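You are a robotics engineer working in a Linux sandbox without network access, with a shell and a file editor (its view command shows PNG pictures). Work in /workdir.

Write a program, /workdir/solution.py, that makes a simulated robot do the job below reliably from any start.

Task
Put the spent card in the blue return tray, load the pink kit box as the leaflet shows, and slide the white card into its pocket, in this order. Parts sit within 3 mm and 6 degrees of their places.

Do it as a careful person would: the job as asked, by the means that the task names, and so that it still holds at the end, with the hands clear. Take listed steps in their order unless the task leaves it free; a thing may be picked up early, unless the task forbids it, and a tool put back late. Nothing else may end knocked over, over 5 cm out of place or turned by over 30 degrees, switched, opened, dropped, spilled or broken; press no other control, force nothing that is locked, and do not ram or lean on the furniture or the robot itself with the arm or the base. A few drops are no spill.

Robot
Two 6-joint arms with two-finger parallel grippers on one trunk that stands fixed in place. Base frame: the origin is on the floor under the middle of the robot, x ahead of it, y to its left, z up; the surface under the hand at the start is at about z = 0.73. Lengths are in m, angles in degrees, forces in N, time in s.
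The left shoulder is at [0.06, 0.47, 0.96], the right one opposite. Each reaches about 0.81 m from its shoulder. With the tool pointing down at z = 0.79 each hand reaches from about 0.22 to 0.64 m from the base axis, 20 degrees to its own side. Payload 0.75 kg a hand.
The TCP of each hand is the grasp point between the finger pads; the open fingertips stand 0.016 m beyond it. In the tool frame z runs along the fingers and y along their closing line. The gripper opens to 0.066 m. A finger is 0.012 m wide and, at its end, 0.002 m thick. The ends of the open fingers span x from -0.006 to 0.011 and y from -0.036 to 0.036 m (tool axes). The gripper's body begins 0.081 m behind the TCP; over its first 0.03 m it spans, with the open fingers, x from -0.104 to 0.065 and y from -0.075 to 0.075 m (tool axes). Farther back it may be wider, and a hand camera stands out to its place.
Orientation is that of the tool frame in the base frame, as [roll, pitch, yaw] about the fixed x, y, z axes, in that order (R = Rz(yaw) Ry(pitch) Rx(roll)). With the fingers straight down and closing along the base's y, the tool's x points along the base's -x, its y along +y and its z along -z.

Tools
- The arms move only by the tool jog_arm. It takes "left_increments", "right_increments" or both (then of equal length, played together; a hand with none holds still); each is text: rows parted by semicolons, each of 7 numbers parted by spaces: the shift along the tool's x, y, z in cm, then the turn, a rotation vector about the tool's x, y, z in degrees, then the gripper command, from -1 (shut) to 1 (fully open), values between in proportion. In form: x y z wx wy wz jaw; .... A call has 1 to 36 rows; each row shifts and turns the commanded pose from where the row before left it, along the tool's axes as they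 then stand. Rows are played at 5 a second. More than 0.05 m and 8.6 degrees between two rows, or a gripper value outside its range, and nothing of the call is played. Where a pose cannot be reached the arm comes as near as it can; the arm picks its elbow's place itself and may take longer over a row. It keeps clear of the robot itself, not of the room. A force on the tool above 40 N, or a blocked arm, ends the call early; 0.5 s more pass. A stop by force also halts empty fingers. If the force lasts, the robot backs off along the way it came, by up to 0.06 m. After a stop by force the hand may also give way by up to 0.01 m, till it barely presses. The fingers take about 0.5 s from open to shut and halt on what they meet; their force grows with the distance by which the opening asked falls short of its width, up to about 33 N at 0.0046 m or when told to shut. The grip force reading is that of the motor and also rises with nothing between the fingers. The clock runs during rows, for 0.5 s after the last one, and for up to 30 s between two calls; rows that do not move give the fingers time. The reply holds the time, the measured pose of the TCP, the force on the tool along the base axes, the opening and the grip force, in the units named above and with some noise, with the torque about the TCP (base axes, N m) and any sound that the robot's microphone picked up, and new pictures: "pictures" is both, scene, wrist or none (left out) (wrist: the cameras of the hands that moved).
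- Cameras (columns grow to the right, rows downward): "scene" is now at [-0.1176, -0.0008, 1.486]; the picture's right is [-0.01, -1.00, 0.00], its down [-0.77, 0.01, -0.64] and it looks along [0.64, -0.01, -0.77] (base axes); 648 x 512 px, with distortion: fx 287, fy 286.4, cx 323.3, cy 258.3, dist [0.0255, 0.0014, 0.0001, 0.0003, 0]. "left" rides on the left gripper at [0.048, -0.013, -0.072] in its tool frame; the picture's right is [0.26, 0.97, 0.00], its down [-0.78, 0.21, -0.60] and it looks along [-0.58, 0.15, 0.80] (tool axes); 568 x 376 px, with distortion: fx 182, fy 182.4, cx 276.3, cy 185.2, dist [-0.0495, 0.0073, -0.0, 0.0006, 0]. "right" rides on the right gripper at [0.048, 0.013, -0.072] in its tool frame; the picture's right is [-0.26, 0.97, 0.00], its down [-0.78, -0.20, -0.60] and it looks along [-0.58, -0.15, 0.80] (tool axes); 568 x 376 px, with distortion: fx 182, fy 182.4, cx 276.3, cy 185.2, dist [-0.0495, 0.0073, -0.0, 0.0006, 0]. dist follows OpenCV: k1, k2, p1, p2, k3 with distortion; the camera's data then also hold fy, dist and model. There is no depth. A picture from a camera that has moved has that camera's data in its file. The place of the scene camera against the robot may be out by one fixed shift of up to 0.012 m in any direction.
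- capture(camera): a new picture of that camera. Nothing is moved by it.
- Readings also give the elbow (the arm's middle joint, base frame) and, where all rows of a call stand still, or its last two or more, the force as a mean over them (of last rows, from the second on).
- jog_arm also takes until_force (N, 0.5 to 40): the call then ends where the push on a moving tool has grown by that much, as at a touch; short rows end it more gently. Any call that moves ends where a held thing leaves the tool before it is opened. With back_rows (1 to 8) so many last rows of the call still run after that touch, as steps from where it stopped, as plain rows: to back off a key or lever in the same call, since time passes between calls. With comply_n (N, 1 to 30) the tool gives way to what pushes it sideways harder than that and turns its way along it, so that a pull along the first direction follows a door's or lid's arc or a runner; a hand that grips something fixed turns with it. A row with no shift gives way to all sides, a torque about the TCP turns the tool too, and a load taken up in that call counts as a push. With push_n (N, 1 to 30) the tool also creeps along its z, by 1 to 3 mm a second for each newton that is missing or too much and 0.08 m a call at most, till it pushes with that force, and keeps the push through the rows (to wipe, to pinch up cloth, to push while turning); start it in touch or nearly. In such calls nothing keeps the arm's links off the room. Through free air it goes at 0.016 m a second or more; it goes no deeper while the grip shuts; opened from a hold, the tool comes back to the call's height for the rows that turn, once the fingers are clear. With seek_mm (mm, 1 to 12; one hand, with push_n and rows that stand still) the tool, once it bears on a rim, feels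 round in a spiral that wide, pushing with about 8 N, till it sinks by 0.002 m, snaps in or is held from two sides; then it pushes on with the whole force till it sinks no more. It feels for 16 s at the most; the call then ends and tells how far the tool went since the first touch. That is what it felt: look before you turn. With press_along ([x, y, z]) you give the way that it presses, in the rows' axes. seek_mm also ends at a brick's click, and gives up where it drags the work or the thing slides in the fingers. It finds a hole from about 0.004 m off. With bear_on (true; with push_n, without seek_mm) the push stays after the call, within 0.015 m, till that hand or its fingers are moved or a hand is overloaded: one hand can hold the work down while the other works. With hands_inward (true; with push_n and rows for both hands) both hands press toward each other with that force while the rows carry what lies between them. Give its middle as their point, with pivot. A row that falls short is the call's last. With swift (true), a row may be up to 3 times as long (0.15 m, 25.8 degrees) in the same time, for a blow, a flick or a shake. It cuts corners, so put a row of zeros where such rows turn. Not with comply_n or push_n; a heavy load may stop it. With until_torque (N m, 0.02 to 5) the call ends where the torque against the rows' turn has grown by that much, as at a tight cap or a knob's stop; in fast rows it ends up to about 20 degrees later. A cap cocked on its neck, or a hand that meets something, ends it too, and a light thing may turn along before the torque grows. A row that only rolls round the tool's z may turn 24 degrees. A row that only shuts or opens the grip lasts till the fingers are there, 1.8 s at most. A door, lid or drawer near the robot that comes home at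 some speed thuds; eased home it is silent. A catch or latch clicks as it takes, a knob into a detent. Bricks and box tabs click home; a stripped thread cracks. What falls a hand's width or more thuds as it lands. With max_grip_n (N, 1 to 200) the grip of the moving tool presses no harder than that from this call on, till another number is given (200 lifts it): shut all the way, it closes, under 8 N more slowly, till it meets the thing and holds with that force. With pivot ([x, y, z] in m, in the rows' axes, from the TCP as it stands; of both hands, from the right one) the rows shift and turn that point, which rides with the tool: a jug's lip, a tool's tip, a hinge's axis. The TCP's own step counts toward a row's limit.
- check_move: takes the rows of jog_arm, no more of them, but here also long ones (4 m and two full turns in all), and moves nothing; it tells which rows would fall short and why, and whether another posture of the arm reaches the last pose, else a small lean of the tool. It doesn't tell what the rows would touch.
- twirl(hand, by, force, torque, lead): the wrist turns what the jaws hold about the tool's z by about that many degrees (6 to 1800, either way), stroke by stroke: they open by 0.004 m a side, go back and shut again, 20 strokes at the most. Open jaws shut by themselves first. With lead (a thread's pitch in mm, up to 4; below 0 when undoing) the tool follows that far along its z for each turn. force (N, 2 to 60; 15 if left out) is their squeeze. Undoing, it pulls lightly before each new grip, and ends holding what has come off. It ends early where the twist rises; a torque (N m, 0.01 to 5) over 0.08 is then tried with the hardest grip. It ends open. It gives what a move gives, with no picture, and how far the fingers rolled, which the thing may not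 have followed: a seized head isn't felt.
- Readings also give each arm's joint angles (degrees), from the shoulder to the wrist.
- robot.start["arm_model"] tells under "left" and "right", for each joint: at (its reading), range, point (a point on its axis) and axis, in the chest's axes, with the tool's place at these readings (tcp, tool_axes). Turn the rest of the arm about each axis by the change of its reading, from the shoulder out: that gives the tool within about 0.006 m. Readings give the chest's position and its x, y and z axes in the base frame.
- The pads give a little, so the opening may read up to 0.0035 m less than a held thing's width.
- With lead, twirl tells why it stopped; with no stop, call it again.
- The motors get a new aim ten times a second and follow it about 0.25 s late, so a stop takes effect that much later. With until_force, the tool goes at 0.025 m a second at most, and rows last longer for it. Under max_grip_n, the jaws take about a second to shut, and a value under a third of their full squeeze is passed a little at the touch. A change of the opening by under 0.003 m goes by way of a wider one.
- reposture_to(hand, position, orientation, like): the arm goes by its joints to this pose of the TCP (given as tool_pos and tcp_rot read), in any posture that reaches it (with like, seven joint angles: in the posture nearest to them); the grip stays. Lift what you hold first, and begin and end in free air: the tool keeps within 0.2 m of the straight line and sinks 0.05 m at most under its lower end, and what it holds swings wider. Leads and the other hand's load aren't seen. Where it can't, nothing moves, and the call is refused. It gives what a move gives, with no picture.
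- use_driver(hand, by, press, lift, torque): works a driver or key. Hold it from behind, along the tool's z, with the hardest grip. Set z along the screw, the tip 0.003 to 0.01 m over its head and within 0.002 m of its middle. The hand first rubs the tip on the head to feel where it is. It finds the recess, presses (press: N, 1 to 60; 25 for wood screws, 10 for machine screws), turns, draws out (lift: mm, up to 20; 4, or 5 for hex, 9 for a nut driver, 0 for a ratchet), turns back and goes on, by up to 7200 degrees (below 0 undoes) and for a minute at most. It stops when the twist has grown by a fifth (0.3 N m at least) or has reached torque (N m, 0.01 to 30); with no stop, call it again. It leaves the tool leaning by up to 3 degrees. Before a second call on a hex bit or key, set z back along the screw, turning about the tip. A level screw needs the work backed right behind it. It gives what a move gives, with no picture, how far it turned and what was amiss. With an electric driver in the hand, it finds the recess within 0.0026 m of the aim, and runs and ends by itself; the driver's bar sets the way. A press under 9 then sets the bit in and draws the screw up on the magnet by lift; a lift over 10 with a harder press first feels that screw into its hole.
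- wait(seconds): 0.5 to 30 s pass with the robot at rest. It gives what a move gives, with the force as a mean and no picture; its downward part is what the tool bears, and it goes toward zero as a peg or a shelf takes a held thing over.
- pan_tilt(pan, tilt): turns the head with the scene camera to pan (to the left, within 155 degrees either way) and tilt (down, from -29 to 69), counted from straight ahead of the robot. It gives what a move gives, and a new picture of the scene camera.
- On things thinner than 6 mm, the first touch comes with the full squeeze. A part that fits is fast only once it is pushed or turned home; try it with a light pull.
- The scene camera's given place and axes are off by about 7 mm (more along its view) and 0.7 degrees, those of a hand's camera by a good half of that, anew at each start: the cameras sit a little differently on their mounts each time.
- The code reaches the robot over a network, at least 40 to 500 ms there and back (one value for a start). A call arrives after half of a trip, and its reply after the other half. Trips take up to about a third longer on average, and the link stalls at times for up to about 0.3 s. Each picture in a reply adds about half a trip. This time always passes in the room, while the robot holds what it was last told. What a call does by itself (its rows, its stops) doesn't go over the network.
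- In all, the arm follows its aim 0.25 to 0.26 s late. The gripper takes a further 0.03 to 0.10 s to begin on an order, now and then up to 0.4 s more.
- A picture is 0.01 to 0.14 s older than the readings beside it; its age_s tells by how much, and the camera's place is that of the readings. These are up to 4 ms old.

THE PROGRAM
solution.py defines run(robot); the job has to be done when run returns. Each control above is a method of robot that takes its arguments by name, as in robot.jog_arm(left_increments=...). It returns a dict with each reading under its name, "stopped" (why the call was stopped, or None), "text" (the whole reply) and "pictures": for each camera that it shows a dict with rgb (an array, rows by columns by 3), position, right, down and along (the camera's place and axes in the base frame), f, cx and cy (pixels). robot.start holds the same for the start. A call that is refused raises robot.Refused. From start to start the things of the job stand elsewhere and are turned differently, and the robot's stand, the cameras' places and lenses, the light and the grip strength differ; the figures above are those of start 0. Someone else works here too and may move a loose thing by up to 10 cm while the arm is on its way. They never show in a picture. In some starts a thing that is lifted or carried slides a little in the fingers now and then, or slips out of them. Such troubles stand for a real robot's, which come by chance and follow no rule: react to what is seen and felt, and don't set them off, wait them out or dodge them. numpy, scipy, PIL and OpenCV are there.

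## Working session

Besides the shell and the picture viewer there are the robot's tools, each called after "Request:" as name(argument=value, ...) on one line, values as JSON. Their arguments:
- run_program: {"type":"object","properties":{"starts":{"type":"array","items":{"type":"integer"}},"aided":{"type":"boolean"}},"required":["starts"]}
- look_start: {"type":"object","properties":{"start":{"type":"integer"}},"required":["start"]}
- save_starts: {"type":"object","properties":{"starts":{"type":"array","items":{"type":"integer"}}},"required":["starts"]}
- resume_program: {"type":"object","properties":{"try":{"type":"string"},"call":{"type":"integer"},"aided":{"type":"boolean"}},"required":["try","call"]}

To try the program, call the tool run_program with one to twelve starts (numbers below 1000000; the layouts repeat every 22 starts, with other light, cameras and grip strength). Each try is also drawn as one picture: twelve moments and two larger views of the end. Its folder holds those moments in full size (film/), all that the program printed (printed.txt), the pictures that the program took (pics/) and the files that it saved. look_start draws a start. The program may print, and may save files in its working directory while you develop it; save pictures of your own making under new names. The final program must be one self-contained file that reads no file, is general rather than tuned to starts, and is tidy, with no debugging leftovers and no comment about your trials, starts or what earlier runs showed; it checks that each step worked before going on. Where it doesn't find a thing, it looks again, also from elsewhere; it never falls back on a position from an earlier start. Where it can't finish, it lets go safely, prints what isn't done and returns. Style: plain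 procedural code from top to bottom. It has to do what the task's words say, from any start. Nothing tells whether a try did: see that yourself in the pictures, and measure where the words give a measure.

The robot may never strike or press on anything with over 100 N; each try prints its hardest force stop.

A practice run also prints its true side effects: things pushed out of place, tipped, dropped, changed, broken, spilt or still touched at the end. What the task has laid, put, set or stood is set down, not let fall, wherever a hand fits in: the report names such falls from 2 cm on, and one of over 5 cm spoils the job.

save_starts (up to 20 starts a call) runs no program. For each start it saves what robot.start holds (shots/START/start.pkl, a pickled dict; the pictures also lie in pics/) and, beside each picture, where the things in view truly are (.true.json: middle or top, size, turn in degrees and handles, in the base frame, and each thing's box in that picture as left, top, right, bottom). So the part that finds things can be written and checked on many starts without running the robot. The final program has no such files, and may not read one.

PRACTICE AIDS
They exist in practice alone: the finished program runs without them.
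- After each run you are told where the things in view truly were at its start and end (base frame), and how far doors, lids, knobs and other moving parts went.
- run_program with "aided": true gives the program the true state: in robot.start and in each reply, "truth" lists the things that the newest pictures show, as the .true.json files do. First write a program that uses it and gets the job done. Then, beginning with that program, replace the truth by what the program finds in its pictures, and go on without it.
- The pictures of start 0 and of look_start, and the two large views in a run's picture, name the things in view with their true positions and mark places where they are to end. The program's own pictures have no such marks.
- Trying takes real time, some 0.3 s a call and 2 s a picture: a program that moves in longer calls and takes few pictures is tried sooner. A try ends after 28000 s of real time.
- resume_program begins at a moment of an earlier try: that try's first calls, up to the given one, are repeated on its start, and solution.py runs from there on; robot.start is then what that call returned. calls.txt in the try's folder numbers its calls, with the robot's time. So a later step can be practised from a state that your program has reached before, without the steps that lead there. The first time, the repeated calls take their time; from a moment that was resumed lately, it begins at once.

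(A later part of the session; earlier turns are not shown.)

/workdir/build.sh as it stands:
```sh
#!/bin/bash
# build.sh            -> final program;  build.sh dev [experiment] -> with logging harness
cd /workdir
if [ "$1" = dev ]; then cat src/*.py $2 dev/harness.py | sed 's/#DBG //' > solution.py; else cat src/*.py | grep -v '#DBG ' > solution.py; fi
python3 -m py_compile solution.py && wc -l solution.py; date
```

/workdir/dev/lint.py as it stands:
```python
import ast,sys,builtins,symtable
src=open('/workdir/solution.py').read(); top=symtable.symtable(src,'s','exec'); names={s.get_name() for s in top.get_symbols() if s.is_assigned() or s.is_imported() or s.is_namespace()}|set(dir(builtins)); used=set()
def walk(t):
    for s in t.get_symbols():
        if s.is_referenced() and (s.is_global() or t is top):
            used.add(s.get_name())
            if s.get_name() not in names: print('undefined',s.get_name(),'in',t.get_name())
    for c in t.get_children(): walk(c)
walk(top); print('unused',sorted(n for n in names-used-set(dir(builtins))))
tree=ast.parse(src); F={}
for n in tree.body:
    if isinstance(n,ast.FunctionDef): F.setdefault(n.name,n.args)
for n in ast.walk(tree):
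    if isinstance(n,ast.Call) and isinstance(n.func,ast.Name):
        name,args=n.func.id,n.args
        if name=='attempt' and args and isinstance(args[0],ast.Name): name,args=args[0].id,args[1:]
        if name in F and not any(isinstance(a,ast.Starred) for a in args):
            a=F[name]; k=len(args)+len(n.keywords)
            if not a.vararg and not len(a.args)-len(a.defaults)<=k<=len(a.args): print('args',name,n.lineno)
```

View /workdir/runs/023_start107/film.png

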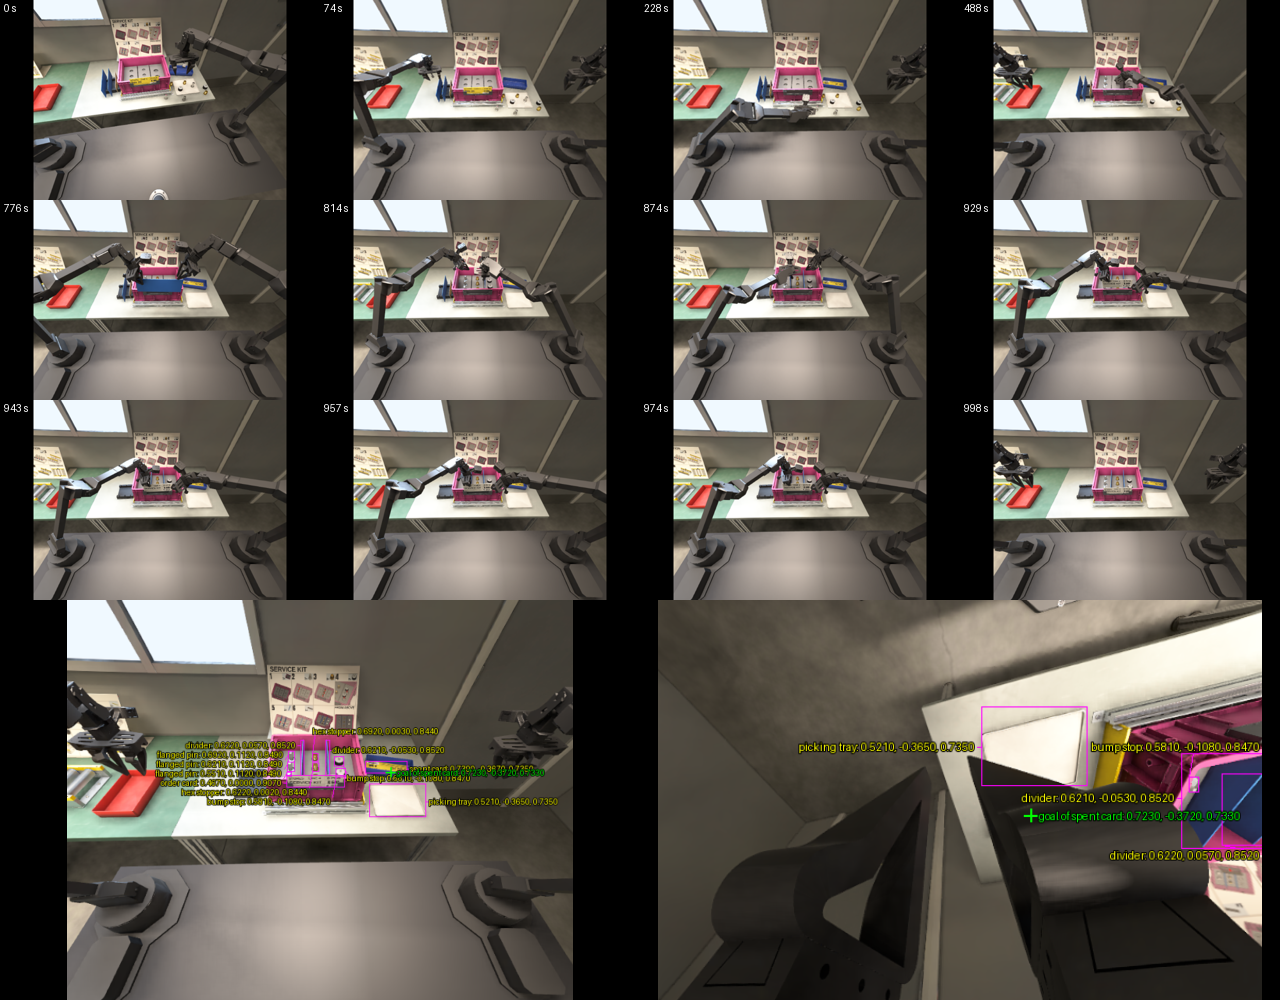

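```bash
cd /workdir && cat p.sh; W=170 ./p.sh 23 90 370 440 | head -70
```

```text
#!/bin/bash
# p.sh run start from to : printed lines whose call number is in the range
f=$(printf /workdir/runs/%03d_start%s/printed.txt $1 $2)
awk -v a=$3 -v b=$4 '{ if (match($0,/^\[[0-9]+\]/)) n=substr($0,2,RLENGTH-2)+0; if (n>=a && n<=b && $0 !~ /^ *$/) print }' $f | grep -v -E "${X:-settle}" | sed -E 's/ +/ /g; s/\[ /[/g' | cut -c1-${W:-200}
[372] seat bump stop 2 [('(-0.8 -0.1 -0.2 | yaw -0.0 lean 1.1)', '0.65'), ('(-1.5 0.0 -0.1 | yaw 0.0 lean 2.3)', '0.67'), ('(-1.6 0.9 -0.1 | yaw 0.0 lean 2.6)', '0.66')]
[372] truth [([43, -107, 94], -58.0, 0), ([-37, -108, 94], -164.0, 0)]
[372] PLAN divider (8.5 378.0 9.0 | yaw 1.9 lean 0.1) -22.2 left take [-110. 0. 66.] (-100.7 374.4 83.6 | yaw -178.0 lean 164.1) -> hand (-236.4 59.2 270.0 | yaw 91.0 lea
[376] locate stand (6.6 376.1 -1.6 | yaw 1.7 lean 0.2) moved [-1.98 -1.79 -2.58 -0.05 0.02 -0.21] 84 0.91 0.69 ('nobox', 0) 
[378] locate stand (7.2 376.0 -2.3 | yaw 1.8 lean 0.2) moved [0.61 -0.16 -0.73 -0. -0.02 0.06] 161 0.88 0.74 ('nobox', 0) 
[383] locate divider (5.9 377.7 57.1 | yaw 1.8 lean 0.5) moved [0.44 0.12 2.22 0.01 -0.43 -0.06] 98 0.90 0.76 ('nobox', 15) w 2.0
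[383] locate stand (7.5 375.5 -2.8 | yaw 1.8 lean 0.2) moved [0.26 -0.5 -0.46 -0. -0.01 0. ] 65 0.81 0.69 ('nobox', 15) 
[383] PLAN divider (5.9 377.7 57.1 | yaw 1.8 lean 0.5) -17.6 left carry [-110.65 -0.21 64.45] (-238.4 169.1 343.0 | yaw 91.0 lean 164.1) -> hand (-236.4 59.2 270.0 | yaw 
[386] locate divider (-230.6 69.6 276.4 | yaw -87.8 lean 4.6) moved [-7.67 1.39 -10.23 0.07 4.4 0.8 ] 128 0.97 0.86 (158, 0.98) w 2.0
[386] PLAN divider (-230.6 69.6 276.4 | yaw -87.8 lean 4.6) -7.2 right take [-95. 0. 66.] (-227.3 -30.3 343.1 | yaw -87.7 lean 159.4) -> goal (0.0 -55.0 82.0 | yaw 0.0 le
[390] locate divider (-231.9 69.3 279.4 | yaw -88.6 lean 4.7) moved [-1.15 -1.63 2.35 0.41 0.12 -0.74] 181 0.92 0.89 (261, 0.91) w 2.0
[394] locate divider (-231.7 69.2 279.4 | yaw -88.5 lean 5.3) moved [-0.25 0.15 -0. 0.08 0.66 0.02] 185 0.93 0.90 (256, 0.91) w 2.0
[398] locate divider (-231.8 68.6 279.5 | yaw -88.6 lean 5.4) moved [0.21 -0.12 0.28 0.04 0.1 -0.09] 189 0.93 0.87 (205, 0.98) w 2.0
[403] locate divider (-231.7 68.6 279.4 | yaw -88.5 lean 5.3) moved [0.17 0.14 -0.19 -0.13 -0.1 0.1 ] 146 0.91 0.86 (212, 0.97) w 2.0
[408] locate divider (-230.9 68.6 277.7 | yaw -89.9 lean 4.2) moved [-0.98 2.16 -2.32 -0.37 -1.03 -1.28] 132 0.84 0.86 (208, 0.95) w 2.1
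[408] PLAN divider (-230.9 68.6 277.7 | yaw -89.9 lean 4.2) -5.5 right carry [97.43 -0.11 66.02] (-96.9 -54.8 156.5 | yaw -178.5 lean 163.0) -> goal (0.0 -55.0 82.0 | yaw
[414] locate divider (-2.9 -53.2 215.5 | yaw -178.8 lean 0.3) moved [3.1 -1.13 1.95 0.31 0.18 0.99] 127 1.00 0.87 (222, 0.98) w 2.1
[414] steer tilt 1.2 el 52
[415] stage 0 [1.16 1.56 1.02 1.16 1.48 0.07] [-6.5, -8.5, -0.6] el 52 lag [-0.37 0.12 -0.09 0.22]
[418] locate divider (1.0 -53.3 196.7 | yaw 180.0 lean 0.8) moved [0.07 0.09 0.13 -0.02 -0.03 -0.05] 134 0.97 0.88 (210, 0.98) w 2.1
[418] steer tilt 1.2 el 52
[419] steer tilt 2.2 el 52
[420] steer tilt 0.3 el 57
[421] stage 1 [-0.49 0.42 -3.39 -0.49 1.2 -2.59] [2.2, 3.8, 2.6] el 58 lag [-0.44 -0.12 0. 0.26]
[424] locate divider (-0.7 -54.6 180.6 | yaw -179.8 lean 0.2) moved [0.19 0.08 -0.23 0.09 -0.07 -0.02] 140 0.95 0.86 (179, 0.99) w 2.1
[424] steer tilt 0.5 el 58
[425] steer tilt 0.5 el 59
[426] steer tilt 1.2 el 59
[427] steer tilt 1.4 el 61
[428] stage 2 [11.99 -2.83 11.89 11.78 -7.03 21.59] [13.8, 6.3, 18.4] el 61 lag [-0.46 -0.2 0. 0.26]
[431] locate divider (-10.6 -57.8 149.4 | yaw 179.1 lean 16.3) moved [23.66 -0.81 -25.49 -1.14 -18.23 -0.52] 152 0.83 0.88 (166, 0.9) w 2.1
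Setback: the divider has turned in the fingers.
[432] SETBACK 701.0
[432] truth [([8, 428, 8], -88.0, 0), ([0, -52, 209], 91.0, 16)]
[435] locate divider (-14.6 -53.6 244.2 | yaw -179.7 lean 16.3) moved [-0.99 0.43 0.03 1.13 0.2 0.6 ] 79 0.86 0.89 (255, 0.93) w 1.8
[435] PLAN divider (-14.6 -53.6 244.2 | yaw -179.7 lean 16.3) -29.4 right carry [95.75 -0.35 63.46] (-235.1 -38.7 341.7 | yaw -88.7 lean 145.0) -> hand (-236.4 59.2 270.0
[438] locate divider (-236.3 57.9 279.4 | yaw -88.7 lean 0.6) moved [-2.12 0.12 -0.72 0.34 0.86 0.27] 134 0.92 0.89 (177, 0.89) w 1.8
[438] PLAN divider (-236.3 57.9 279.4 | yaw -88.7 lean 0.6) -21.8 left take [-55. 0. 66.] (-238.2 115.0 353.9 | yaw 90.9 lean 141.4) -> hand (-236.4 59.2 270.0 | yaw 91.0
```

```bash
cd /workdir && cat src/70_run.py src/55_survey.py
```

```text
# ---------------------------------------------------------------- the job

def goals_in_order():
    """What goes where, in the leaflet's order; far nests before near ones."""
    goals = [dict(kind="spent card")]
    goals += [dict(kind=kind, pose=shift(x, y, NEST_FLOOR[kind]), lift=FOAM - NEST_FLOOR[kind] + 0.012)
              for kind in NESTS for x, y in NESTS[kind]]
    goals += [dict(kind="divider", pose=shift(0, y, SLOT_FLOOR), lift=0.124) for y in SLOTS[::-1]]
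    goals.append(dict(kind="white card", pose=shift(*POCKET) @ turn("y", -3) @ turn("z", 90), lift=0.06))
    return [dict(goal, at="goal", thing=None) for goal in goals]


def find_missing(goal):
    """Look for what has been lost from sight."""
    for kind in NESTS:
        while count_of(kind) < COUNTS[kind]:
            search_part(kind)
            #DBG tell(kind)
    if goal["kind"] == "spent card":
        survey_blue("tray", "right", find_tray)
        goal.update(tray_place())
    if count_of(goal["kind"]) < COUNTS[goal["kind"]]:
        search_plate(goal["kind"])


def choice_for(kind):
    """The things of a kind to go on with: the one in a hand, else one that is in the way in the box, else any."""
    waiting = [thing for thing in things if thing["kind"] == kind and thing["at"] != "goal"]
    return [t for t in waiting if t["at"] == "hand"] or [t for t in waiting if at_box(t)] or waiting


def advance(goal):
    """Do the next step toward a goal: take a thing, pass it on, or put it down."""
    find_missing(goal)
    kind, choice = goal["kind"], choice_for(goal["kind"])
    fallen = any(lean_of(pose_of(thing)) > 12 for thing in choice)
    leg = (not fallen and plan(choice, goal, False)) or plan(choice, goal, True) or plan(choice, goal, True, slack=True)
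    if not leg:
        raise Trouble(f"no hand can bring the {kind} to its place")
    thing, grasp, tool, place = leg
    #DBG dbg('PLAN', kind, fmt(pose_of(thing)), '%.1f' % world['merit'], grasp['hand'], 'carry' if grasp is thing else 'take', apply(inverse(grasp['pose']), PAD) * 1e3, fmt(tool), '->', place['at'], fmt(place['pose']))
    if grasp is not thing:
        take(thing, grasp, tool)
    elif place["at"] == "hand":
        hover(thing["hand"], place, tool)
        check_hold(thing["hand"])
    elif kind == "spent card":
        lay_card(thing["hand"], place, tool, goal)
    else:
        put(thing["hand"], place, tool, goal)
    #DBG if goal["thing"]: tell(kind)


def take_stock():
    """After a setback, see whether the hands still hold what they held."""
    world["unseen"] = 0
    for hand in HANDS:
        if arms[hand]["held"] is not None:
            attempt(grip, hand, 0, 2)
        if arms[hand]["held"] is not None and not attempt(check_hold, hand) and arms[hand]["width"] < 0.0008:
            lose(arms[hand]["held"])


def start_afresh(kind):
    """A part that gives the same trouble twice may not be as it was thought to be; so put it down and find it anew."""
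    thing = choice_for(kind)[0]
    if thing["at"] == "hand":
        set_aside(thing["hand"])
    elif at_box(thing):
        return
    lose(thing)


def achieve(goal):
    """Work toward a goal till it is reached or too much has gone wrong."""
    kind = goal["kind"]
    world.update(setbacks=0, troubles=[])
    for _ in range(40):
        if not attempt(advance, goal):
            #DBG dbg('SETBACK', next(r['t'] for r in reversed(_LOG) if r.get('t'))); tell(goal["kind"])
            world["setbacks"] += 1
            again = world["troubles"][-2:-1] == world["troubles"][-1:]
            take_stock()
            if again and kind in NESTS and count_of(kind) == COUNTS[kind]:
                world["troubles"].clear()
                attempt(start_afresh, kind)
        if goal["thing"] is not None:
            return
        if world["setbacks"] == 9:
            break
    raise DeadEnd(f"the {kind} does not get to its place")


def survey():
    survey_blue("stand", "left", find_stand)
    survey_blue("tray", "right", find_tray)
    survey_parts()
    #DBG [dbg(t['kind'], fmt(t['pose'])) for t in things]


def run(robot):
    goals = goals_in_order()
    begin(robot)
    add("spent card", IN_POCKET)
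    try:
        for step in (get_ready, survey):
            if not attempt(step) and not attempt(step):
                raise DeadEnd("the things of the job cannot be made out")
        for goal in goals:
            achieve(goal)
    except DeadEnd as end:
        print(f"Giving up: {end}.")
    world["unseen"] = 0
    for hand in HANDS:
        if arms[hand]["held"] is not None:
            attempt(set_aside, hand)
        attempt(go_home, hand)
    undone = [goal["kind"] for goal in goals if goal["thing"] is None]
    print(f"Not in place: {', '.join(undone)}." if undone else "The job is done.")
# ---------------------------------------------------------------- surveying

CLEAR = 0.4
IN_SLOT = spread_of((2, 0.7, 0.7), (2, 0.1, 0.2))
IN_POCKET = shift(*POCKET) @ turn("z", 90)
PARTS_SIDE = (-0.32, -0.62), (0.2, 0.22)
LEVELS = [(0.002, (-0.3, -0.6), (0.2, 0.6)), (FOAM, (-0.135, -0.175), (0.135, 0.175))]
LOOKOUTS = [(-0.22, -0.42, 0.02), (-0.07, -0.42, 0.02), (0.08, -0.38, 0.02), (-0.1, -0.3, 0.02), (-0.23, -0.25, 0.02),
            (-0.24, -0.05, 0.02)]
MORE_LOOKOUTS = [(-0.07, -0.09, FOAM), (0.05, -0.08, FOAM), (-0.07, 0.09, FOAM), (0.05, 0.08, FOAM), (-0.24, 0.1, 0.02),
                 (-0.22, 0.3, 0.02), (0.05, 0.27, 0.02)]


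def viewpoint(hand, target, reach, swing=0, lean=0):
    """A tool pose from which the hand's camera has the point in clear view, beside the fingers."""
    blocks, screen, best = obstacles(hand), stacked(box_walls()), (NO_GOOD, None)
    for far, aside, tilt in itertools.product((0, 0.04, 0.08, 0.13), range(-75, 76, 25), range(-30, 61, 15)):
        ray = apply(mount_of(hand), (reach + far) * unit(np.array([0, -0.42, 1])))
        pose = shift(*target) @ pointing(heading_to(hand, target) + aside, tilt) @ shift(*-ray)
        q = joints_for(hand, pose)
        if q is None:
            continue
        merit = comfort(q) - 25 * far - ((aside - swing) / 35) ** 2 - ((tilt - lean) / 25) ** 2
        if merit > best[0] and clearance(hand, q, OPEN, blocks, load_of(hand)) > 0.025:
            merit -= 10 * hidden(np.array([target]) + [0, 0, 0.01], (pose @ mount_of(hand))[:3, 3], screen)[0]
            best = max(best, (merit, pose), key=lambda b: b[0])
    return best[1]


def look_at(hand, target, reach=0.24, swing=0, lean=0):
    """A list with a view of the point, or an empty one if the hand finds no place to look from."""
    pose = viewpoint(hand, target, reach, swing, lean)
    if pose is None:
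        return []
    travel(hand, pose)
    return [look(hand)]


def look_round(points, reach, swing):
    """The head's view with the arms out of the way, and views of these points by the hand on their side."""
    for hand in HANDS:
        go_home(hand)
    views = [head_view()]
    for point in points:
        go_home(OTHER[hand_for(point)])
        views += look_at(hand_for(point), point, reach, swing)
    return views


def hand_for(point):
    return "left" if point[1] > 0 else "right"


def colour_mask(view, colour):
    red, green, blue = view["image"].transpose(2, 0, 1)
    if colour == "blue":
        return (blue - red > 0.55 * (view["image"].mean(2) + 12)) & (blue > green) & (view["free"] > 0)
    return (np.minimum(red, green) - blue > 0.2 * (red + 15)) & (red > 0.95 * green) & (view["free"] > 0)


def share_of(views, colour, points):
    """How many of the points that show in the views have that colour, as a share."""
    hits = seen = 0
    for view in views:
        uv = pixels(view, points[~hidden(points, view["pose"][:3, 3], stacked(box_walls()))])[None]
        if uv.size:
            hits += look_up(colour_mask(view, colour).astype(np.float32), uv).sum()
            seen += look_up(view["free"], uv).sum()
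    return hits / max(seen, 1)


def blue_patch(view, side):
    """The middle of what the head sees of blue on that side of the box."""
    rows, columns = np.nonzero(colour_mask(view, "blue"))
    points = on_level(view, np.column_stack([columns, rows]), 0.04) if len(rows) else np.zeros((0, 3))
    points = points[(np.abs(points[:, 0]) < 0.35) & (np.abs(points[:, 1] * side - 0.47) < 0.47 - OUTER[1])]
    return np.median(points, 0) if len(points) > 20 else None


def fit_blue(views, points, near):
    """Shift and turn the points over the table till they lie on blue in all the views."""
    tries = np.array([[near[0], near[1], 0]])
    for metres, angle, blur in ((0.045, 2, 6), (0.015, 0.15, 3), (0.005, 0.05, 1.5), (0.002, 0.02, 1)):
        tries = np.vstack([tries, tries[DICE.integers(len(tries), size=4000)] + DICE.normal(size=(4000, 3)) * (metres, metres, angle)])
        flat = (points[:, 0] + 1j * points[:, 1]) * np.exp(1j * tries[:, 2:]) + tries[:, :1] + 1j * tries[:, 1:2]
        placed, merit = np.dstack([flat.real, flat.imag, np.broadcast_to(points[:, 2], flat.shape)]), 0
        for view in views:
            image = cv2.GaussianBlur((colour_mask(view, "blue") - 0.4 * view["free"]).astype(np.float32), (0, 0), blur)
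            merit = merit + look_up(image, pixels(view, placed)).mean(1)
        tries = tries[np.argsort(-merit)[:25]]
    return shift(*tries[0, :2], 0) @ turn("z", tries[0, 2] / DEG)


def scan(views, kind, low, high, lie=shift(0, 0, 0.002), least=0.3):
    """The likeliest places of a thing in this region, each with how well its edges show there."""
    step, side = 0.0025, 16
    counts = np.ceil((np.array(high) - low) / (step * side)).astype(int)
    cells = (np.array(list(itertools.product(range(side), repeat=2))) - (side - 1) / 2) * step
    moves = np.hstack([cells @ lie[:2, :3], np.zeros((len(cells), 3))])
    total, weight, screen = np.zeros(counts * side), np.full(counts * side, 0.25), screens()
    for view in views:
        score, trust = np.zeros((2, *total.shape), np.float32)
        for i, j in np.ndindex(*counts):
            pose = shift(*(low + (np.array([i, j]) + 0.5) * step * side), 0) @ lie
            ahead = apply(inverse(view["pose"]), pose[:3, 3])
            sharp = min(view["f"] / np.linalg.norm(ahead) / 700, 1)
            if ahead[2] > 0.45 * np.linalg.norm(ahead) and sharp > 0.3:
                sums, count = agreement(view, pose, model_of(kind, pose, screen), moves, 0.7 * (sharp > 0.5))
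                tile = np.s_[i * side:(i + 1) * side, j * side:(j + 1) * side]
                score[tile], trust[tile] = sums.reshape(side, side) / max(count, 1), sharp * min(count / 80, 1) ** 2
        total += (0.9 * cv2.dilate(score, np.ones((3, 3))) + 0.1 * score) * trust
        weight += trust
    merit = total / weight
    peaks = np.argwhere((merit == cv2.dilate(merit, np.ones((11, 11)))) & (merit > least))
    return [(merit[i, j], shift(*(low + (np.array([i, j]) + 0.5) * step), 0) @ lie) for i, j in peaks]


def resting_spread(thing, mm):
    """How far a thing at rest may be from where it is thought to be."""
    if thing["kind"] in ("tray", "stand"):
        return spread_of((mm, mm, 1.5), (0.2, 0.2, mm / 3))
    if thing["kind"] not in NESTS:
        return spread_of((mm, mm, 1.5), (1.5, 0.3, 0.5 + mm / 4))
    if lean_of(thing["pose"]) < 3:
        return spread_of((mm, mm, 2), 0.1)
    return spread_of(0.7 * mm, (1 + mm, 1 + mm, 0.1), shift(0, 0, size_of(thing)[2] / 2))


def locate(thing, views, spread):
    """Measure where a thing is. Tells whether it was there."""
    found = match_any_spin(views, thing["kind"], pose_of(thing), spread, screens(thing))
    #DBG dbg('  locate', thing["kind"], fmt(found["pose"]), 'moved', untwist(inverse(pose_of(thing)) @ found["pose"]) * [1e3, 1e3, 1e3, 57, 57, 57], found["seen"], '%.2f %.2f' % (found["share"], found["clear"]), world['res'][:2], 'w %.1f' % (arms[thing['hand']]['width'] * 1e3) if thing['at'] == 'hand' else '')
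    if found["clear"] > CLEAR:
        thing["pose"] = inverse(tool_of(thing["hand"])) @ found["pose"] if thing["at"] == "hand" else found["pose"]
    return found["clear"] > CLEAR


def in_stand(thing):
    return (thing["kind"] in ("divider", "white card") and thing["at"] == "rest" and count_of("stand") and lean_of(thing["pose"]) < 12
            and np.abs(apply(inverse(the("stand")["pose"]), thing["pose"][:3, 3])).max() < 0.06)


def locate_stand(views, mm):
    """Measure where the stand is, and with it the plates in it."""
    stand, plates = the("stand"), [thing for thing in things if in_stand(thing)]
    before = stand["pose"]
    found = locate(stand, views, resting_spread(stand, mm))
    for plate in plates:
        plate["pose"] = stand["pose"] @ inverse(before) @ plate["pose"]
    return found


def locate_at_rest(thing, views, mm):
    """A hand sees the plate that it reaches for edge on, so the stand or the box tells better where that is."""
    if in_stand(thing):
        return locate_stand(views, mm)
    return thing["pose"] is IN_POCKET or locate(thing, views, resting_spread(thing, mm))


def may_be_there(views, kind, pose):
    """Whether a part in this pose would be clear of all that is known, and has the right colour."""
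    core = apply(pose, np.vstack([ring(0.007, z, ANY, 8)[:, :3] for z in (0.008, 0.017, 0.026)]))
    taken = any(np.linalg.norm(middle_of(t) - core.mean(0)) < 0.024 for t in things if t["kind"] in NESTS)
    return (not taken and distance(core.mean(0)[None], stacked(fixtures())) > -0.002
            and (share_of(views, "yellow", core) > 0.45) == (kind == "stopper"))


def find_parts(views):
    """Add the standing parts that the views show and that are not yet known."""
    sightings = [(merit, kind, pose) for kind in NESTS if count_of(kind) < len(NESTS[kind])
                 for merit, pose in scan(views, kind, *PARTS_SIDE)]
    for merit, kind, pose in sorted(sightings, key=lambda s: -s[0]):
        if count_of(kind) == len(NESTS[kind]) or not may_be_there(views, kind, pose):
            continue
        core, spread = apply(pose, ring(0.007, 0.017, ANY, 8)[:, :3]), resting_spread(dict(kind=kind, pose=pose), 5)
        fits = [match_any_spin([view], kind, pose, spread, screens(), 400)
                for view in views if "hand" in view and look_up(view["free"], pixels(view, core)[None]).mean() > 0.7]
        best = max(fits, key=lambda f: f["clear"] * min(f["seen"], 90), default=dict(clear=0))
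        #DBG dbg('  part?', kind, '%.2f' % merit, fmt(pose), '%.2f' % best["clear"], fmt(best.get("pose", pose)))
        if best["clear"] > 0.45:
            add(kind, best["pose"])


def fallen_fits(views, kind, near, radius, count):
    """The best fits of a part that stands or lies anyhow within this radius of a point."""
    sightings, fits = [], []
    for (level, low, high), attitude in itertools.product(LEVELS, attitudes_of(kind)):
        low, high = np.maximum(low, near[:2] - radius), np.minimum(high, near[:2] + radius)
        if (low < high).all():
            sightings += scan(views, kind, low, high, resting(kind, attitude, np.array([0, 0, level])))
    for merit, pose in sorted(sightings, key=lambda s: -s[0]):
        middle = apply(pose, (0, 0, SIZES[kind][2] / 2))
        tried = sum(np.linalg.norm(f["middle"] - middle) < 0.02 for f in fits)
        if len(fits) < count and tried < 4 and may_be_there(views, kind, pose):
            close = [view for view in views if "hand" in view]
            found = match_any_spin(close, kind, pose, resting_spread(dict(kind=kind, pose=pose), 5), screens(), 600)
            unsteady = (lean_of(found["pose"]) - lean_of(pose)) / 40
            fits.append(dict(found, middle=middle, merit=found["clear"] * found["seen"] ** 0.3 / (1 + unsteady ** 2)))
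            #DBG dbg('  fallen?', kind, '%.2f' % merit, fmt(pose), '%.2f' % found["clear"], found["seen"], fmt(found["pose"]))
    return sorted(fits, key=lambda f: -f["merit"])


def search_part(kind):
    """Look for a part that was moved or has fallen: first near where it was lost, then everywhere."""
    near = world.get("lost at", np.zeros(3))
    for radius, swing in ((0.16, 0), (0.8, 30), (0.8, -30)):
        points = sorted(LOOKOUTS + MORE_LOOKOUTS, key=lambda p: np.linalg.norm(p[:2] - near[:2]))
        points = [p for k, p in enumerate(points) if k < 3 or np.linalg.norm(p[:2] - near[:2]) < radius]
        world["unseen"], seen = 0.06, []
        views = look_round(sorted(points, key=hand_for), 0.24, swing)
        world["unseen"] = 0
        for found in fallen_fits(views, kind, near, radius, 16):
            middle = found["middle"]
            if found["clear"] < 0.3 or len(seen) == 3 or any(np.linalg.norm(middle - other) < 0.03 for other in seen):
                continue
            seen.append(middle)
            go_home(OTHER[hand_for(middle)])
            world["unseen"] = 0.06
            close = [view for aside in (-35, 35) for view in look_at(hand_for(middle), middle, 0.17, aside)]
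            world["unseen"] = 0
            for best in fallen_fits(close, kind, middle, 0.02, 5)[:1]:
                if best["clear"] > 0.45:
                    return add(kind, best["pose"])
    raise DeadEnd(f"a {kind} is nowhere to be seen")


def find_tray(views, near):
    x, y, z = np.array(SIZES["tray"]) * (0.5, 0.5, 1) - 0.003
    pose = fit_blue(views, skin((-x, -y, 0.004), (x, y, z), 0.04), near)
    found = match([v for v in views if "hand" in v], "tray", pose, resting_spread(dict(kind="tray"), 6), screens())
    #DBG dbg('  tray', fmt(pose), fmt(found["pose"]), '%.2f' % found["clear"])
    if found["clear"] > 0.4:
        add("tray", found["pose"])


def find_stand(views, near):
    """Find the stand by its edges, with the blue dividers blanked, and then the plates in its slots."""
    close = [view for view in views if "hand" in view]
    bare = [dict(view, free=view["free"] * (1 - cv2.dilate(colour_mask(view, "blue").astype(np.float32), np.ones((5, 5)))))
            for view in close]
    sightings = [s for yaw in range(-90, 90, 4) for s in scan(bare, "stand", near[:2] - 0.1, near[:2] + 0.1, turn("z", yaw), 0.15)]
    fits = [match(bare, "stand", pose, resting_spread(dict(kind="stand"), 4), screens())
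            for _, pose in sorted(sightings, key=lambda s: -s[0])[:16]]
    #DBG dbg('  stand', [(fmt(f["pose"]), '%.2f' % f["clear"]) for f in sorted(fits, key=lambda f: -f["clear"])[:8:3]])
    for found in sorted(fits, key=lambda f: -f["clear"]):
        if found["clear"] > 0.5 and not count_of("stand"):
            add("stand", found["pose"])
            if not find_plates(close):
                things.pop()


def find_plates(views):
    """Add the plates that the stand holds, and tell whether there are any.

    A plate that is drawn out leaning away from the stand's middle jams, so each is taken as leaning a little toward it.
    """
    slots = [the("stand")["pose"] @ shift(0, y, 0.008) @ turn("x", 30 * y) for y in (0.05, 0, -0.05)]
    for kind in ("divider", "divider", "white card"):
        if count_of(kind) < COUNTS[kind]:
            clear = [match(views, kind, slot, IN_SLOT, screens())["clear"] for slot in slots]
            #DBG dbg('  plate', kind, '()', np.array(clear))
            if max(clear) > 0.5:
                add(kind, slots.pop(int(np.argmax(clear))))
    return len(slots) < 3


def survey_parts():
    """Look over the table for the parts, a second time from other places if need be."""
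    for swing, reach in ((0, 0.24), (40, 0.2)):
        if any(count_of(kind) < len(NESTS[kind]) for kind in NESTS):
            world["unseen"] = 0.06
            views = look_round(LOOKOUTS, reach, swing)
            world["unseen"] = 0
            find_parts(views)


def survey_blue(kind, hand, finder):
    """Find the tray or the stand: roughly by its blue from the head, then closely from the hand on its side."""
    for turned in (0, 25, -25):
        if count_of(kind):
            return
        views = look_round([], 0, 0)
        near = blue_patch(views[0], SIDE[hand])
        if near is None:
            near = np.array([0, 0.4 * SIDE[hand], 0.04])
        world["unseen"] = 0.105
        for swing in (-30, 30):
            views += look_at(hand, near, 0.28, swing + turned)
        world["unseen"] = 0
        finder(views, near)
    if not count_of(kind):
        raise Trouble(f"the {kind} is nowhere to be seen")


def search_plate(kind):
    """Look for a plate that is not where it was thought to be."""
    if kind == "spent card":
        views = [view for swing in (-30, 30) for view in look_at("right", POCKET, 0.24, swing, 30)]
        if views and match(views, kind, IN_POCKET, IN_SLOT, screens())["clear"] > CLEAR:
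            add(kind, IN_POCKET)
    else:
        things[:] = [t for t in things if t["kind"] != "stand" and not in_stand(t)]
        attempt(survey_blue, "stand", "left", find_stand)
    if count_of(kind) < COUNTS[kind]:
        raise DeadEnd(f"the {kind} is not where a hand can take it")
```

```bash
cd /workdir && cat src/30_motion.py
```

```text
# ---------------------------------------------------------------- things and clearance

# A thing's own frame is at the middle of its foot. Plates are long in x and thin in y.
SIZES = {"pin": (0.03, 0.03, 0.05), "stopper": (0.031, 0.027, 0.034), "bump stop": (0.04, 0.04, 0.046),
         "divider": (0.262, 0.003, 0.096), "spent card": (0.21, 0.001, 0.074), "white card": (0.21, 0.001, 0.074),
         "tray": (0.235, 0.11, 0.045), "stand": (0.17, 0.15, 0.03)}
COUNTS = {"pin": 3, "stopper": 3, "bump stop": 2, "divider": 2, "spent card": 1, "white card": 1}
# The parts are stacks of round pieces: radius, foot, top. A stopper's first piece is a hexagon.
PIECES = {"pin": [(0.015, 0, 0.007), (0.01, 0.007, 0.05)], "stopper": [(0.0135, 0, 0.012), (0.0118, 0.012, 0.034)],
          "bump stop": [(0.02, 0, 0.03), (0.004, 0.03, 0.046)]}


def size_of(thing):
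    return np.array(SIZES[thing["kind"]])


def pose_of(thing):
    return tool_of(thing["hand"]) @ thing["pose"] if thing["at"] == "hand" else thing["pose"]


def middle_of(thing):
    return apply(pose_of(thing), size_of(thing) * (0, 0, 0.5))


def at_box(thing):
    return (np.abs(middle_of(thing)[:2]) < np.array(OUTER) + 0.01).all()


def count_of(kind):
    return sum(thing["kind"] == kind for thing in things)


def the(kind):
    return next(thing for thing in things if thing["kind"] == kind)


def add(kind, pose):
    things.append(dict(kind=kind, pose=pose, at="rest"))
    return things[-1]


def lose(thing):
    """Strike a thing that is no longer where it was, and note where to begin the search for it."""
    world["lost at"] = middle_of(thing)
    things[:] = [t for t in things if t is not thing]
    for arm in arms.values():
        if arm["held"] is thing:
            arm["held"] = None


def corners(size):
    return np.array(list(itertools.product((-0.5, 0.5), (-0.5, 0.5), (0, 1)))) * size


def skin(low, high, step=0.012):
    """Points all over the faces of a block."""
    grid = np.array(list(itertools.product(*[np.linspace(a, b, int(np.ceil((b - a) / step)) + 1) for a, b in zip(low, high)])))
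    return grid[(np.isclose(grid, low) | np.isclose(grid, high)).any(1)]


def block(low, high, pose=SAME):
    low, high = np.array(low, float), np.array(high, float)
    return inverse(pose @ shift(*(low + high) / 2)), (high - low) / 2


BODY_BLOCKS = [((-0.02, -0.074, -0.1), (0.02, 0.074, -0.08)), ((-0.03, -0.035, -0.1), (0.032, 0.035, -0.085)),
               ((-0.04, -0.02, -0.135), (0.015, 0.02, -0.1)), ((-0.11, -0.022, -0.137), (-0.04, 0.022, -0.096))]
BODY = np.vstack([skin(*b) for b in BODY_BLOCKS])
WRIST = skin((-0.025, -0.033, -0.035), (0.07, 0.033, 0.035), 0.02)
FORE = np.vstack([skin((-0.11, -0.033, -0.035), (0, 0.033, 0.03), 0.025), skin((-0.3, -0.02, -0.02), (-0.11, 0.02, 0.02), 0.04)])
UPPER = skin((-0.04, -0.05, 0), (0.09, 0.05, 0.34), 1)
LENS = skin((-0.009, -0.009, -0.018), (0.009, 0.009, 0), 0.009)
FINGER = np.array([(x, y, z) for z in np.r_[0.016:-0.076:-0.0065] for x in
                   np.linspace(np.interp(-z, (-0.016, 0.055, 0.076), (-0.002, -0.027, -0.02)),
                               np.interp(-z, (-0.016, 0.035, 0.05, 0.062, 0.076), (0.009, 0.018, 0.03, 0.023, 0.02)), 3)
                   for y in (np.interp(-z, (-0.016, 0.06), (0, 0.006)), np.interp(-z, (-0.016, 0.035), (0.002, 0.0235)))])


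def stacked(blocks):
    return np.array([b[0] for b in blocks]), np.array([b[1] for b in blocks])


def box_walls():
    return [block(*b, half) for half in (np.eye(4), turn("z", 180)) for b in (
        ((INNER[0], -OUTER[1], 0), (OUTER[0], OUTER[1], RIM)), ((-OUTER[0], RIM_INNER[1], 0), (OUTER[0], OUTER[1], RIM)),
        ((-OUTER[0], INNER[1], 0), (OUTER[0], OUTER[1], RIM - 0.012)))]


def fixtures():
    """The table with what may stand on it unseen, the box on its track, the leaflet and the robot's own plate."""
    return box_walls() + [
        block((-1, -2, -1), (1, 2, world["unseen"])), block((-0.195, -0.215, 0), (0.2, 0.215, 0.042)),
        block((-0.17, -0.205, 0), (0.17, 0.205, 0.07)), block((-0.14, -0.19, 0), (0.14, 0.19, FOAM)),
        block((-0.16, -0.114, 0.133), (-0.148, 0.114, 0.182)), block((0.19, -0.23, 0), (0.5, 0.23, 0.6)),
        block((-1, -1, 0), (0.182, 1, 0.872), world["base"])]


def blocks_of(thing, pose):
    x, y, z = size_of(thing) * (0.5, 0.5, 1)
    if thing["kind"] == "tray":
        return [block(*b, pose @ half) for half in (np.eye(4), turn("z", 180))
                for b in (((x - 0.006, -y, 0), (x, y, z)), ((-x, y - 0.006, 0), (x, y, z)))]
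    if thing["kind"] in NESTS:
        return [block((-0.9 * r, -0.9 * r, low), (0.9 * r, 0.9 * r, high), pose) for r, low, high in PIECES[thing["kind"]]]
    return [block((-x, -y, 0), (x, y, z), pose)]


def arm_blocks(hand):
    tool, frames = true_chain(hand, arms[hand]["q"])
    return [block(*b, tool) for b in BODY_BLOCKS] + [
        block((-0.03, -0.057, -0.08), (0.065, 0.057, 0.016), tool), block(WRIST.min(0), WRIST.max(0), frames[4]),
        block(FORE.min(0), FORE.max(0), frames[3])]


def obstacles(hand, but=()):
    """All that an arm and what it holds must keep clear of; with no hand named, all but the arms."""
    blocks = fixtures() + (arm_blocks(OTHER[hand]) if hand else [])
    for thing in things:
        if not (hand and thing is arms[hand]["held"]) and not any(thing is t for t in but):
            blocks += blocks_of(thing, pose_of(thing))
    return stacked(blocks)


def distance(points, blocks, most=0.06):
    """The least distance between points and blocks, up to a limit; below zero where they overlap."""
    frames, halves = blocks
    points = np.ascontiguousarray(points.T)
    low, high = points.min(1), points.max(1)
    away = np.abs(frames[:, :3, :3] @ (low + high) / 2 + frames[:, :3, 3]) - halves
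    near = (away - np.abs(frames[:, :3, :3]) @ (high - low) / 2).max(1) < most
    if not near.any():
        return most
    gap = np.abs(frames[near, :3, :3] @ points + frames[near, :3, 3:]) - halves[near, :, None]
    deepest = gap.max(1).min()
    return deepest if deepest < 0 else min(np.sqrt(np.square(np.maximum(gap, 0)).sum(1).min()), most)


def clearance(hand, q, width, blocks, load=None, nimble=1, least=0.06):
    """How near the arm comes to the blocks at these joint readings, if nearer than least.

    load are points that ride with the tool; the fingers' distance counts nimble times.
    """
    if q is None:
        return -1.0
    tool, frames = true_chain(hand, q)
    finger = FINGER + [0, width / 2, 0]
    groups = [apply(tool, np.vstack([finger, finger * [1, -1, 1]])),
              apply(tool, np.vstack([BODY, apply(mount_of(hand), LENS)])),
              np.vstack([apply(frames[4], WRIST), apply(frames[3], FORE)])]
    for points, factor in zip(groups + ([] if load is None else [apply(tool, load)]), (nimble, 1, 1, 1)):
        least = min(least, distance(points, blocks, least / factor) * factor)
        if least < 0:
            break
    return least


def load_of(hand):
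    held = arms[hand]["held"]
    if held is None:
        return None
    x, y, z = size_of(held) * (0.5, 0.5, 1)
    return apply(held["pose"], skin((-x, -y, 0), (x, y, z)))


# ---------------------------------------------------------------- moving

MOST_LAG = np.array([0.4, 1.2, 1.0, 0.7, 0.6, 0.7]) * DEG


def lag_of(hand, q):
    """How far friction and weight keep each joint off its command, after a turn forward and after a turn back."""
    held = arms[hand]["held"]
    reach = UPPER_ARM[0] * np.cos(q[1]) + UPPER_ARM[2] * np.sin(q[1]) + FOREARM * np.sin(q[1] + q[2])
    load = 0.25 * (held is not None and "card" not in held["kind"])
    usual = [[-0.1, 2.8 * reach - 0.85 + load, -0.2, -0.1, 0.1, -0.1], [0.1, 5.6 * reach + load, 0.45, 0.1, 0.45, 0.1]]
    return np.array(usual) * DEG + arms[hand]["lag"]


def heed(reply):
    """Keep a move's readings, and strike what has slipped out of a hand."""
    note(reply)
    for hand in HANDS:
        if f"({hand} hand): the held thing left" in (reply["stopped"] or "") and arms[hand]["held"] is not None:
            lose(arms[hand]["held"])
    return reply


def reset_command(hand):
    """Rows count from the commanded pose, which no reading tells; so command the pose in which the arm rests as it is."""
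    arm, robot = arms[hand], world["robot"]
    arm["command"] = pose = chain(hand, arm["q"] - lag_of(hand, arm["q"]).mean(0))[0]
    angles = [np.arctan2(pose[2, 1], pose[2, 2]) / DEG, np.arcsin(-pose[2, 0]) / DEG, yaw_of(pose)]
    try:
        reply = heed(robot.reposture_to(hand=hand, position=pose[:3, 3].tolist(), orientation=np.array(angles).tolist(), like=arm["joints"]))
        arm["unsure"] = bool(reply["stopped"])
    except robot.Refused:
        arm["unsure"] = True
    #DBG dbg('  reset', hand, arm["unsure"])
    if arm["unsure"]:
        arm["command"] = chain(hand, arm["q"])[0]


def play(hand, commands, rest=0):
    """Send the arm through these joint commands."""
    arm, rows = arms[hand], []
    pose = arm["command"]
    for q in commands:
        goal = chain(hand, q)[0]
        step = untwist(inverse(pose) @ goal)
        count = int(max(np.linalg.norm(step[:3]) / 0.045, np.linalg.norm(step[3:]) / (8 * DEG))) + 1
        for k in range(count):
            after = blend(pose, goal, 1 / (count - k))
            rows.append(untwist(inverse(pose) @ after) * np.repeat([100, 1 / DEG], 3))
            pose = after
    rows += [np.zeros(6)] * rest
    for k in range(0, len(rows), 36):
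        text = "; ".join(" ".join(f"{v:.5f}" for v in (*row, arm["jaw"])) for row in rows[k:k + 36])
        reply = heed(world["robot"].jog_arm(**{hand + "_increments": text}))
        arm["unsure"] |= "out of reach" in reply["text"]
        if reply["stopped"]:
            for each in arms.values():
                each["unsure"] = True
            raise Trouble(f"the {hand} arm {reply['stopped']}")
    arm["command"] = pose


def straying(hand, q, off):
    """How far the joints have strayed together, judged by how far the elbow is off.

    The straighter the arm, the more they can do so while the tool stays where it is.
    """
    axes = joint_twists(chain(hand, q)[1], np.zeros(3))[3:]
    together = np.r_[0, -0.5, 1, np.linalg.lstsq(axes[:, 3:], -0.5 * axes[:, 2], rcond=0.1)[0]]
    return together * off / (1 + 7 * np.sin(q[2] / 2 - 5.6 * DEG) ** 2)


def follow(hand, path, rest=0):
    """Go through these joint readings. Each joint trails its command, so that leads by as much; what is left over is learned."""
    arm = arms[hand]
    if arm["unsure"]:
        reset_command(hand)
    command, last, commands, way = solve_joints(hand, arm["command"]), arm["q"], [], np.zeros(6)
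    command = last if np.isnan(command).any() else command
    astray = straying(hand, last, last[2] - command[2] - lag_of(hand, last)[:, 2].mean())
    command = command + astray
    for q in path:
        moving = np.abs(q - last) > 0.07 * DEG
        way = np.where(moving, np.sign(q - last), way)
        command = np.where(moving, q - np.where(way > 0, *lag_of(hand, q)), command)
        command[2] = max(command[2], JOINT_LOW[2] + DEG)
        last = np.where(moving, q, last)
        commands.append(command if way[2] else command - astray)
    play(hand, commands, rest)
    shares = np.where([way > 0, way < 0], [0.6, 0.8, 0.7, 0.6, 0.6, 0.6], [0.45, 0.1, 0.35, 0.45, 0.45, 0.45])
    miss = arm["q"] - last - straying(hand, last, arm["q"][2] - last[2])
    arm["lag"] = np.clip(arm["lag"] + shares * miss * (way != 0), -MOST_LAG, MOST_LAG)


def straight(hand, start, goal, step):
    """The joint readings along a straight line of the tool, or None if it leaves the arm's range."""
    move = untwist(inverse(start) @ goal)
    count = int(max(np.linalg.norm(move[:3]) / step, np.linalg.norm(move[3:]) / (step * 200 * DEG))) + 1
    path = [joints_for(hand, within_reach(hand, blend(start, goal, (k + 1) / count), REACH + 0.002)) for k in range(count)]
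    return None if any(q is None for q in path) else path


def glide(hand, goal, step=0.008, rest=1):
    """Move the tool along a straight line, by so much a row."""
    path = straight(hand, tool_of(hand), goal, step)
    if path is None:
        raise Trouble(f"the {hand} arm does not reach")
    follow(hand, path, rest)


def steer(hand, goal, points):
    """Take these points of the tool a short way to where the goal has them.

    Waist and elbow move in jerks, so they keep still and the wrist makes up for them, if that tilts the tool but little.
    """
    start, free = arms[hand]["q"], [1, 3, 4, 5]
    q, weights = start.copy(), np.r_[np.tile([1, 1, 0.4], len(points)), [0.01] * 3]
    for _ in range(3):
        tool, frames = true_chain(hand, q)
        now = apply(tool, points)
        slope = np.vstack([joint_twists(frames, point)[:3] for point in now] + [joint_twists(frames, now[0])[3:]])
        miss = np.r_[(apply(goal, points) - now).ravel(), untwist(goal @ inverse(tool))[3:]]
        q[free] += np.linalg.lstsq(slope[:, free] * weights[:, None], miss * weights, rcond=None)[0]
    far = np.linalg.norm(apply(goal, points) - apply(tool_of(hand), points), axis=1).max() > 0.03
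    tilted = np.linalg.norm(miss[-3:]) > (3.5 if len(points) == 1 else 1.5) * DEG
    #DBG dbg('    steer', 'far' * int(far), 'tilt %.1f' % (np.linalg.norm(miss[-3:]) / DEG), 'el %.0f' % (q[2] / DEG))
    if far or tilted or np.abs(miss * weights).max() > 0.0008 or (q < JOINT_LOW).any() or (q > JOINT_HIGH).any():
        glide(hand, goal, 0.005)
    else:
        follow(hand, sweep(start, q, 0.005), rest=1)


def miss_of(hand, goal, points):
    return apply(tool_of(hand), points) - apply(goal, points)


def settle(hand, goal, points, tolerance):
    """Correct the pose till these points of the tool are within the tolerance of where they should be; height matters less.

    Gives how far off they are left. Being held up by something is not learned as friction.
    """
    lag = arms[hand]["lag"]
    for tries in range(4):
        #DBG dbg('    settle', miss_of(hand, goal, points).ravel() * 1e3)
        miss = np.linalg.norm(miss_of(hand, goal, points) * [1, 1, 0.3], axis=1).max()
        if miss < tolerance * (1 + 0.25 * tries) or tries == 3:
            break
        steer(hand, goal, points)
    miss = np.abs(miss_of(hand, goal, points)).max()
    if miss > 0.003:
        arms[hand]["lag"] = lag
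    return miss


def descend(hand, goal, points):
    """Lower the tool slowly toward a pose where it may meet something."""
    lag = arms[hand]["lag"]
    for _ in range(2):
        steer(hand, goal, points)
        if miss_of(hand, goal, points)[:, 2].max() < 0.002:
            return
    arms[hand]["lag"] = lag


def rise(hand, height):
    """Lift the tool straight up."""
    goal = shift(0, 0, height) @ tool_of(hand)
    for _ in range(3):
        if goal[2, 3] - tool_of(hand)[2, 3] > 0.008:
            glide(hand, goal)


def span(a, b):
    """Roughly how far the hand's parts move between two postures."""
    return np.linalg.norm((b - a) * (0.65, 0.65, 0.5, 0.2, 0.22, 0.16), axis=-1)


def sweep(a, b, step=0.04):
    count = int(span(a, b) / step) + 1
    return [a + (b - a) * (k + 1) / count for k in range(count)]


def ways_out(hand, pose):
    """Postures a little way back and up from a pose."""
    found = []
    for back, up in itertools.product((0, 0.03, 0.07), (0, 0.015, 0.04, 0.08, 0.13, 0.2)):
        q = joints_for(hand, within_reach(hand, shift(0, 0, up) @ pose @ shift(0, 0, -back), REACH - 0.002))
        if q is not None and q[4] > 14 * DEG and back + up:
            found.append(q)
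    return found


def route(hand, end, blocks, margin):
    """The shortest way to a posture through a roadmap, with this margin wherever the two ends leave room for it."""
    arm = arms[hand]
    load, width = load_of(hand), max(arm["width"], (arm["jaw"] + 1) / 2 * OPEN)
    ends = np.array([arm["q"], end])
    room = np.array([clearance(hand, q, width, blocks, load) for q in ends])

    def spare(q):
        gap = clearance(hand, q, width, blocks, load)
        return gap if gap >= min(margin, *(room * 0.7 - 0.001 - 0.3 * np.maximum(-room, 0) + 0.1 * span(ends, q))) else None

    def walk(a, b):
        if any(spare(a + (b - a) * share) is None for share in (0.5, 0.25, 0.75)):
            return None
        share, path, length = 0, [a], span(a, b) + 1e-9
        while share < 1:
            gap = spare(path[-1])
            if gap is None:
                return None
            share = min(share + np.clip(min(gap, 0.015 + span(ends, path[-1]).min() / 2), 0.01, 0.045) / length, 1)
            path.append(a + (b - a) * share)
        return path[1:]

    shares = DICE.random((70, 1)) + DICE.normal(size=(70, 6)) * 0.25
    aloft = ends[0] + np.clip(shares, 0, 1) * (ends[1] - ends[0]) + DICE.normal(size=(70, 6)) * 10 * DEG
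    aloft[:, 1] -= DICE.random(70) * 55 * DEG
    aloft[:, 2] += DICE.random(70) * 35 * DEG
    nodes = ways_out(hand, tool_of(hand)) + ways_out(hand, true_chain(hand, end)[0]) + list(np.clip(aloft, JOINT_LOW + 10 * DEG, JOINT_HIGH - 5 * DEG))
    nodes = np.array(list(ends) + [q for q in nodes if spare(q) is not None])
    # A load is best carried low and over the table.
    x, _, z = np.array([true_chain(hand, q)[0][:3, 3] for q in nodes]).T
    risk = (load is not None) * (np.clip((-0.19 - x) / 0.04, 0, 2) + 5 * np.maximum(z - 0.25, 0))
    cost, legs = span(nodes[:, None], nodes) * (1 + risk + risk[:, None]) + 0.01, {}
    for _ in range(600):
        after = dijkstra(cost, indices=1, return_predecessors=True)[1]
        if after[0] < 0:
            break
        a, path = 0, []
        while a != 1:
            b = after[a]
            if (a, b) not in legs:
                legs[a, b] = walk(nodes[a], nodes[b])
            if legs[a, b] is None:
                cost[a, b] = cost[b, a] = np.inf
                break
            a, path = b, path + legs[a, b]
        else:
            return path
    return None


def travel(hand, goal, but=()):
    """Go to a pose by a way that keeps well clear of everything."""
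    end = joints_for(hand, goal)
    if end is None:
        raise Trouble(f"the {hand} arm does not reach")
    arms[hand]["lag"] = arms[hand]["lag"] * 0.7
    for margin in (0.028, 0.018, 0.01):
        path = route(hand, end, obstacles(hand, but), margin)
        if path is not None:
            return follow(hand, path, rest=2)
    raise Trouble(f"the {hand} arm finds no clear way")


def grip(hand, width, rest=4):
    """Open or shut the fingers to this width."""
    arms[hand]["jaw"] = float(np.clip(2 * width / OPEN - 1, -1, 1))
    play(hand, [], rest)


def home_pose(hand):
    return world["base"] @ shift(0.33, 0.5 * SIDE[hand], 1.08) @ pointing(0, 0)


def go_home(hand):
    if np.linalg.norm(tool_of(hand)[:3, 3] - home_pose(hand)[:3, 3]) > 0.03:
        travel(hand, home_pose(hand))


def get_ready():
    """Clear the head's view, find the box, and calibrate both arms on it."""
    for hand in HANDS:
        follow(hand, sweep(arms[hand]["q"], joints_for(hand, home_pose(hand))), rest=1)
    find_box()
    for hand in HANDS:
        s, seen, fingers = SIDE[hand], 0, 0
        for x, y, z, swing, tilt, roll in ((-0.1, 0.08, 0.29, 0, 0, 0), (-0.12, 0.12, 0.28, 0, -12, 50),
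                                           (-0.16, 0.02, 0.28, -35, 22, -25), (-0.05, 0.08, 0.27, 35, 25, 20),
                                           (-0.02, 0.03, 0.26, 0, 40, 0), (-0.1, 0.16, 0.27, 10, 5, -45)):
            pose = shift(x, s * y, z) @ pointing(heading_to(hand, (x, s * y)) + s * swing, tilt) @ turn("z", s * roll)
            travel(hand, within_reach(hand, pose, 0.59))
            view = hand_view(hand)
            if fingers < 2:
                fingers += sight_fingers(hand, view)
                view["pose"] = tool_of(hand) @ mount_of(hand)
            seen += sight_box(hand, view, rough=seen < 3)
        if seen < 4 or not fingers:
            raise Trouble(f"the {hand} camera does not make out the box")
        arms[hand]["settled"] = True
        calibrate(hand)
        go_home(hand)
```

```bash
cd /workdir && ./build.sh && grep -c DBG solution.py; grep -n -E "open\(|pickle|import " solution.py; python3 dev/lint.py 2>&1 | tail -5; md5sum solution.py; cp solution.py tmp/final_024.py
```

```text
2126 solution.py
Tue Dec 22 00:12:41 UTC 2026
0
7:import itertools
8:import math
10:import cv2
11:import numpy as np
12:from scipy.ndimage import gaussian_filter1d
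13:from scipy.sparse.csgraph import dijkstra
unused ['run']
efa2d9d3102a188aacbb34ea1892e9c5  solution.py
```

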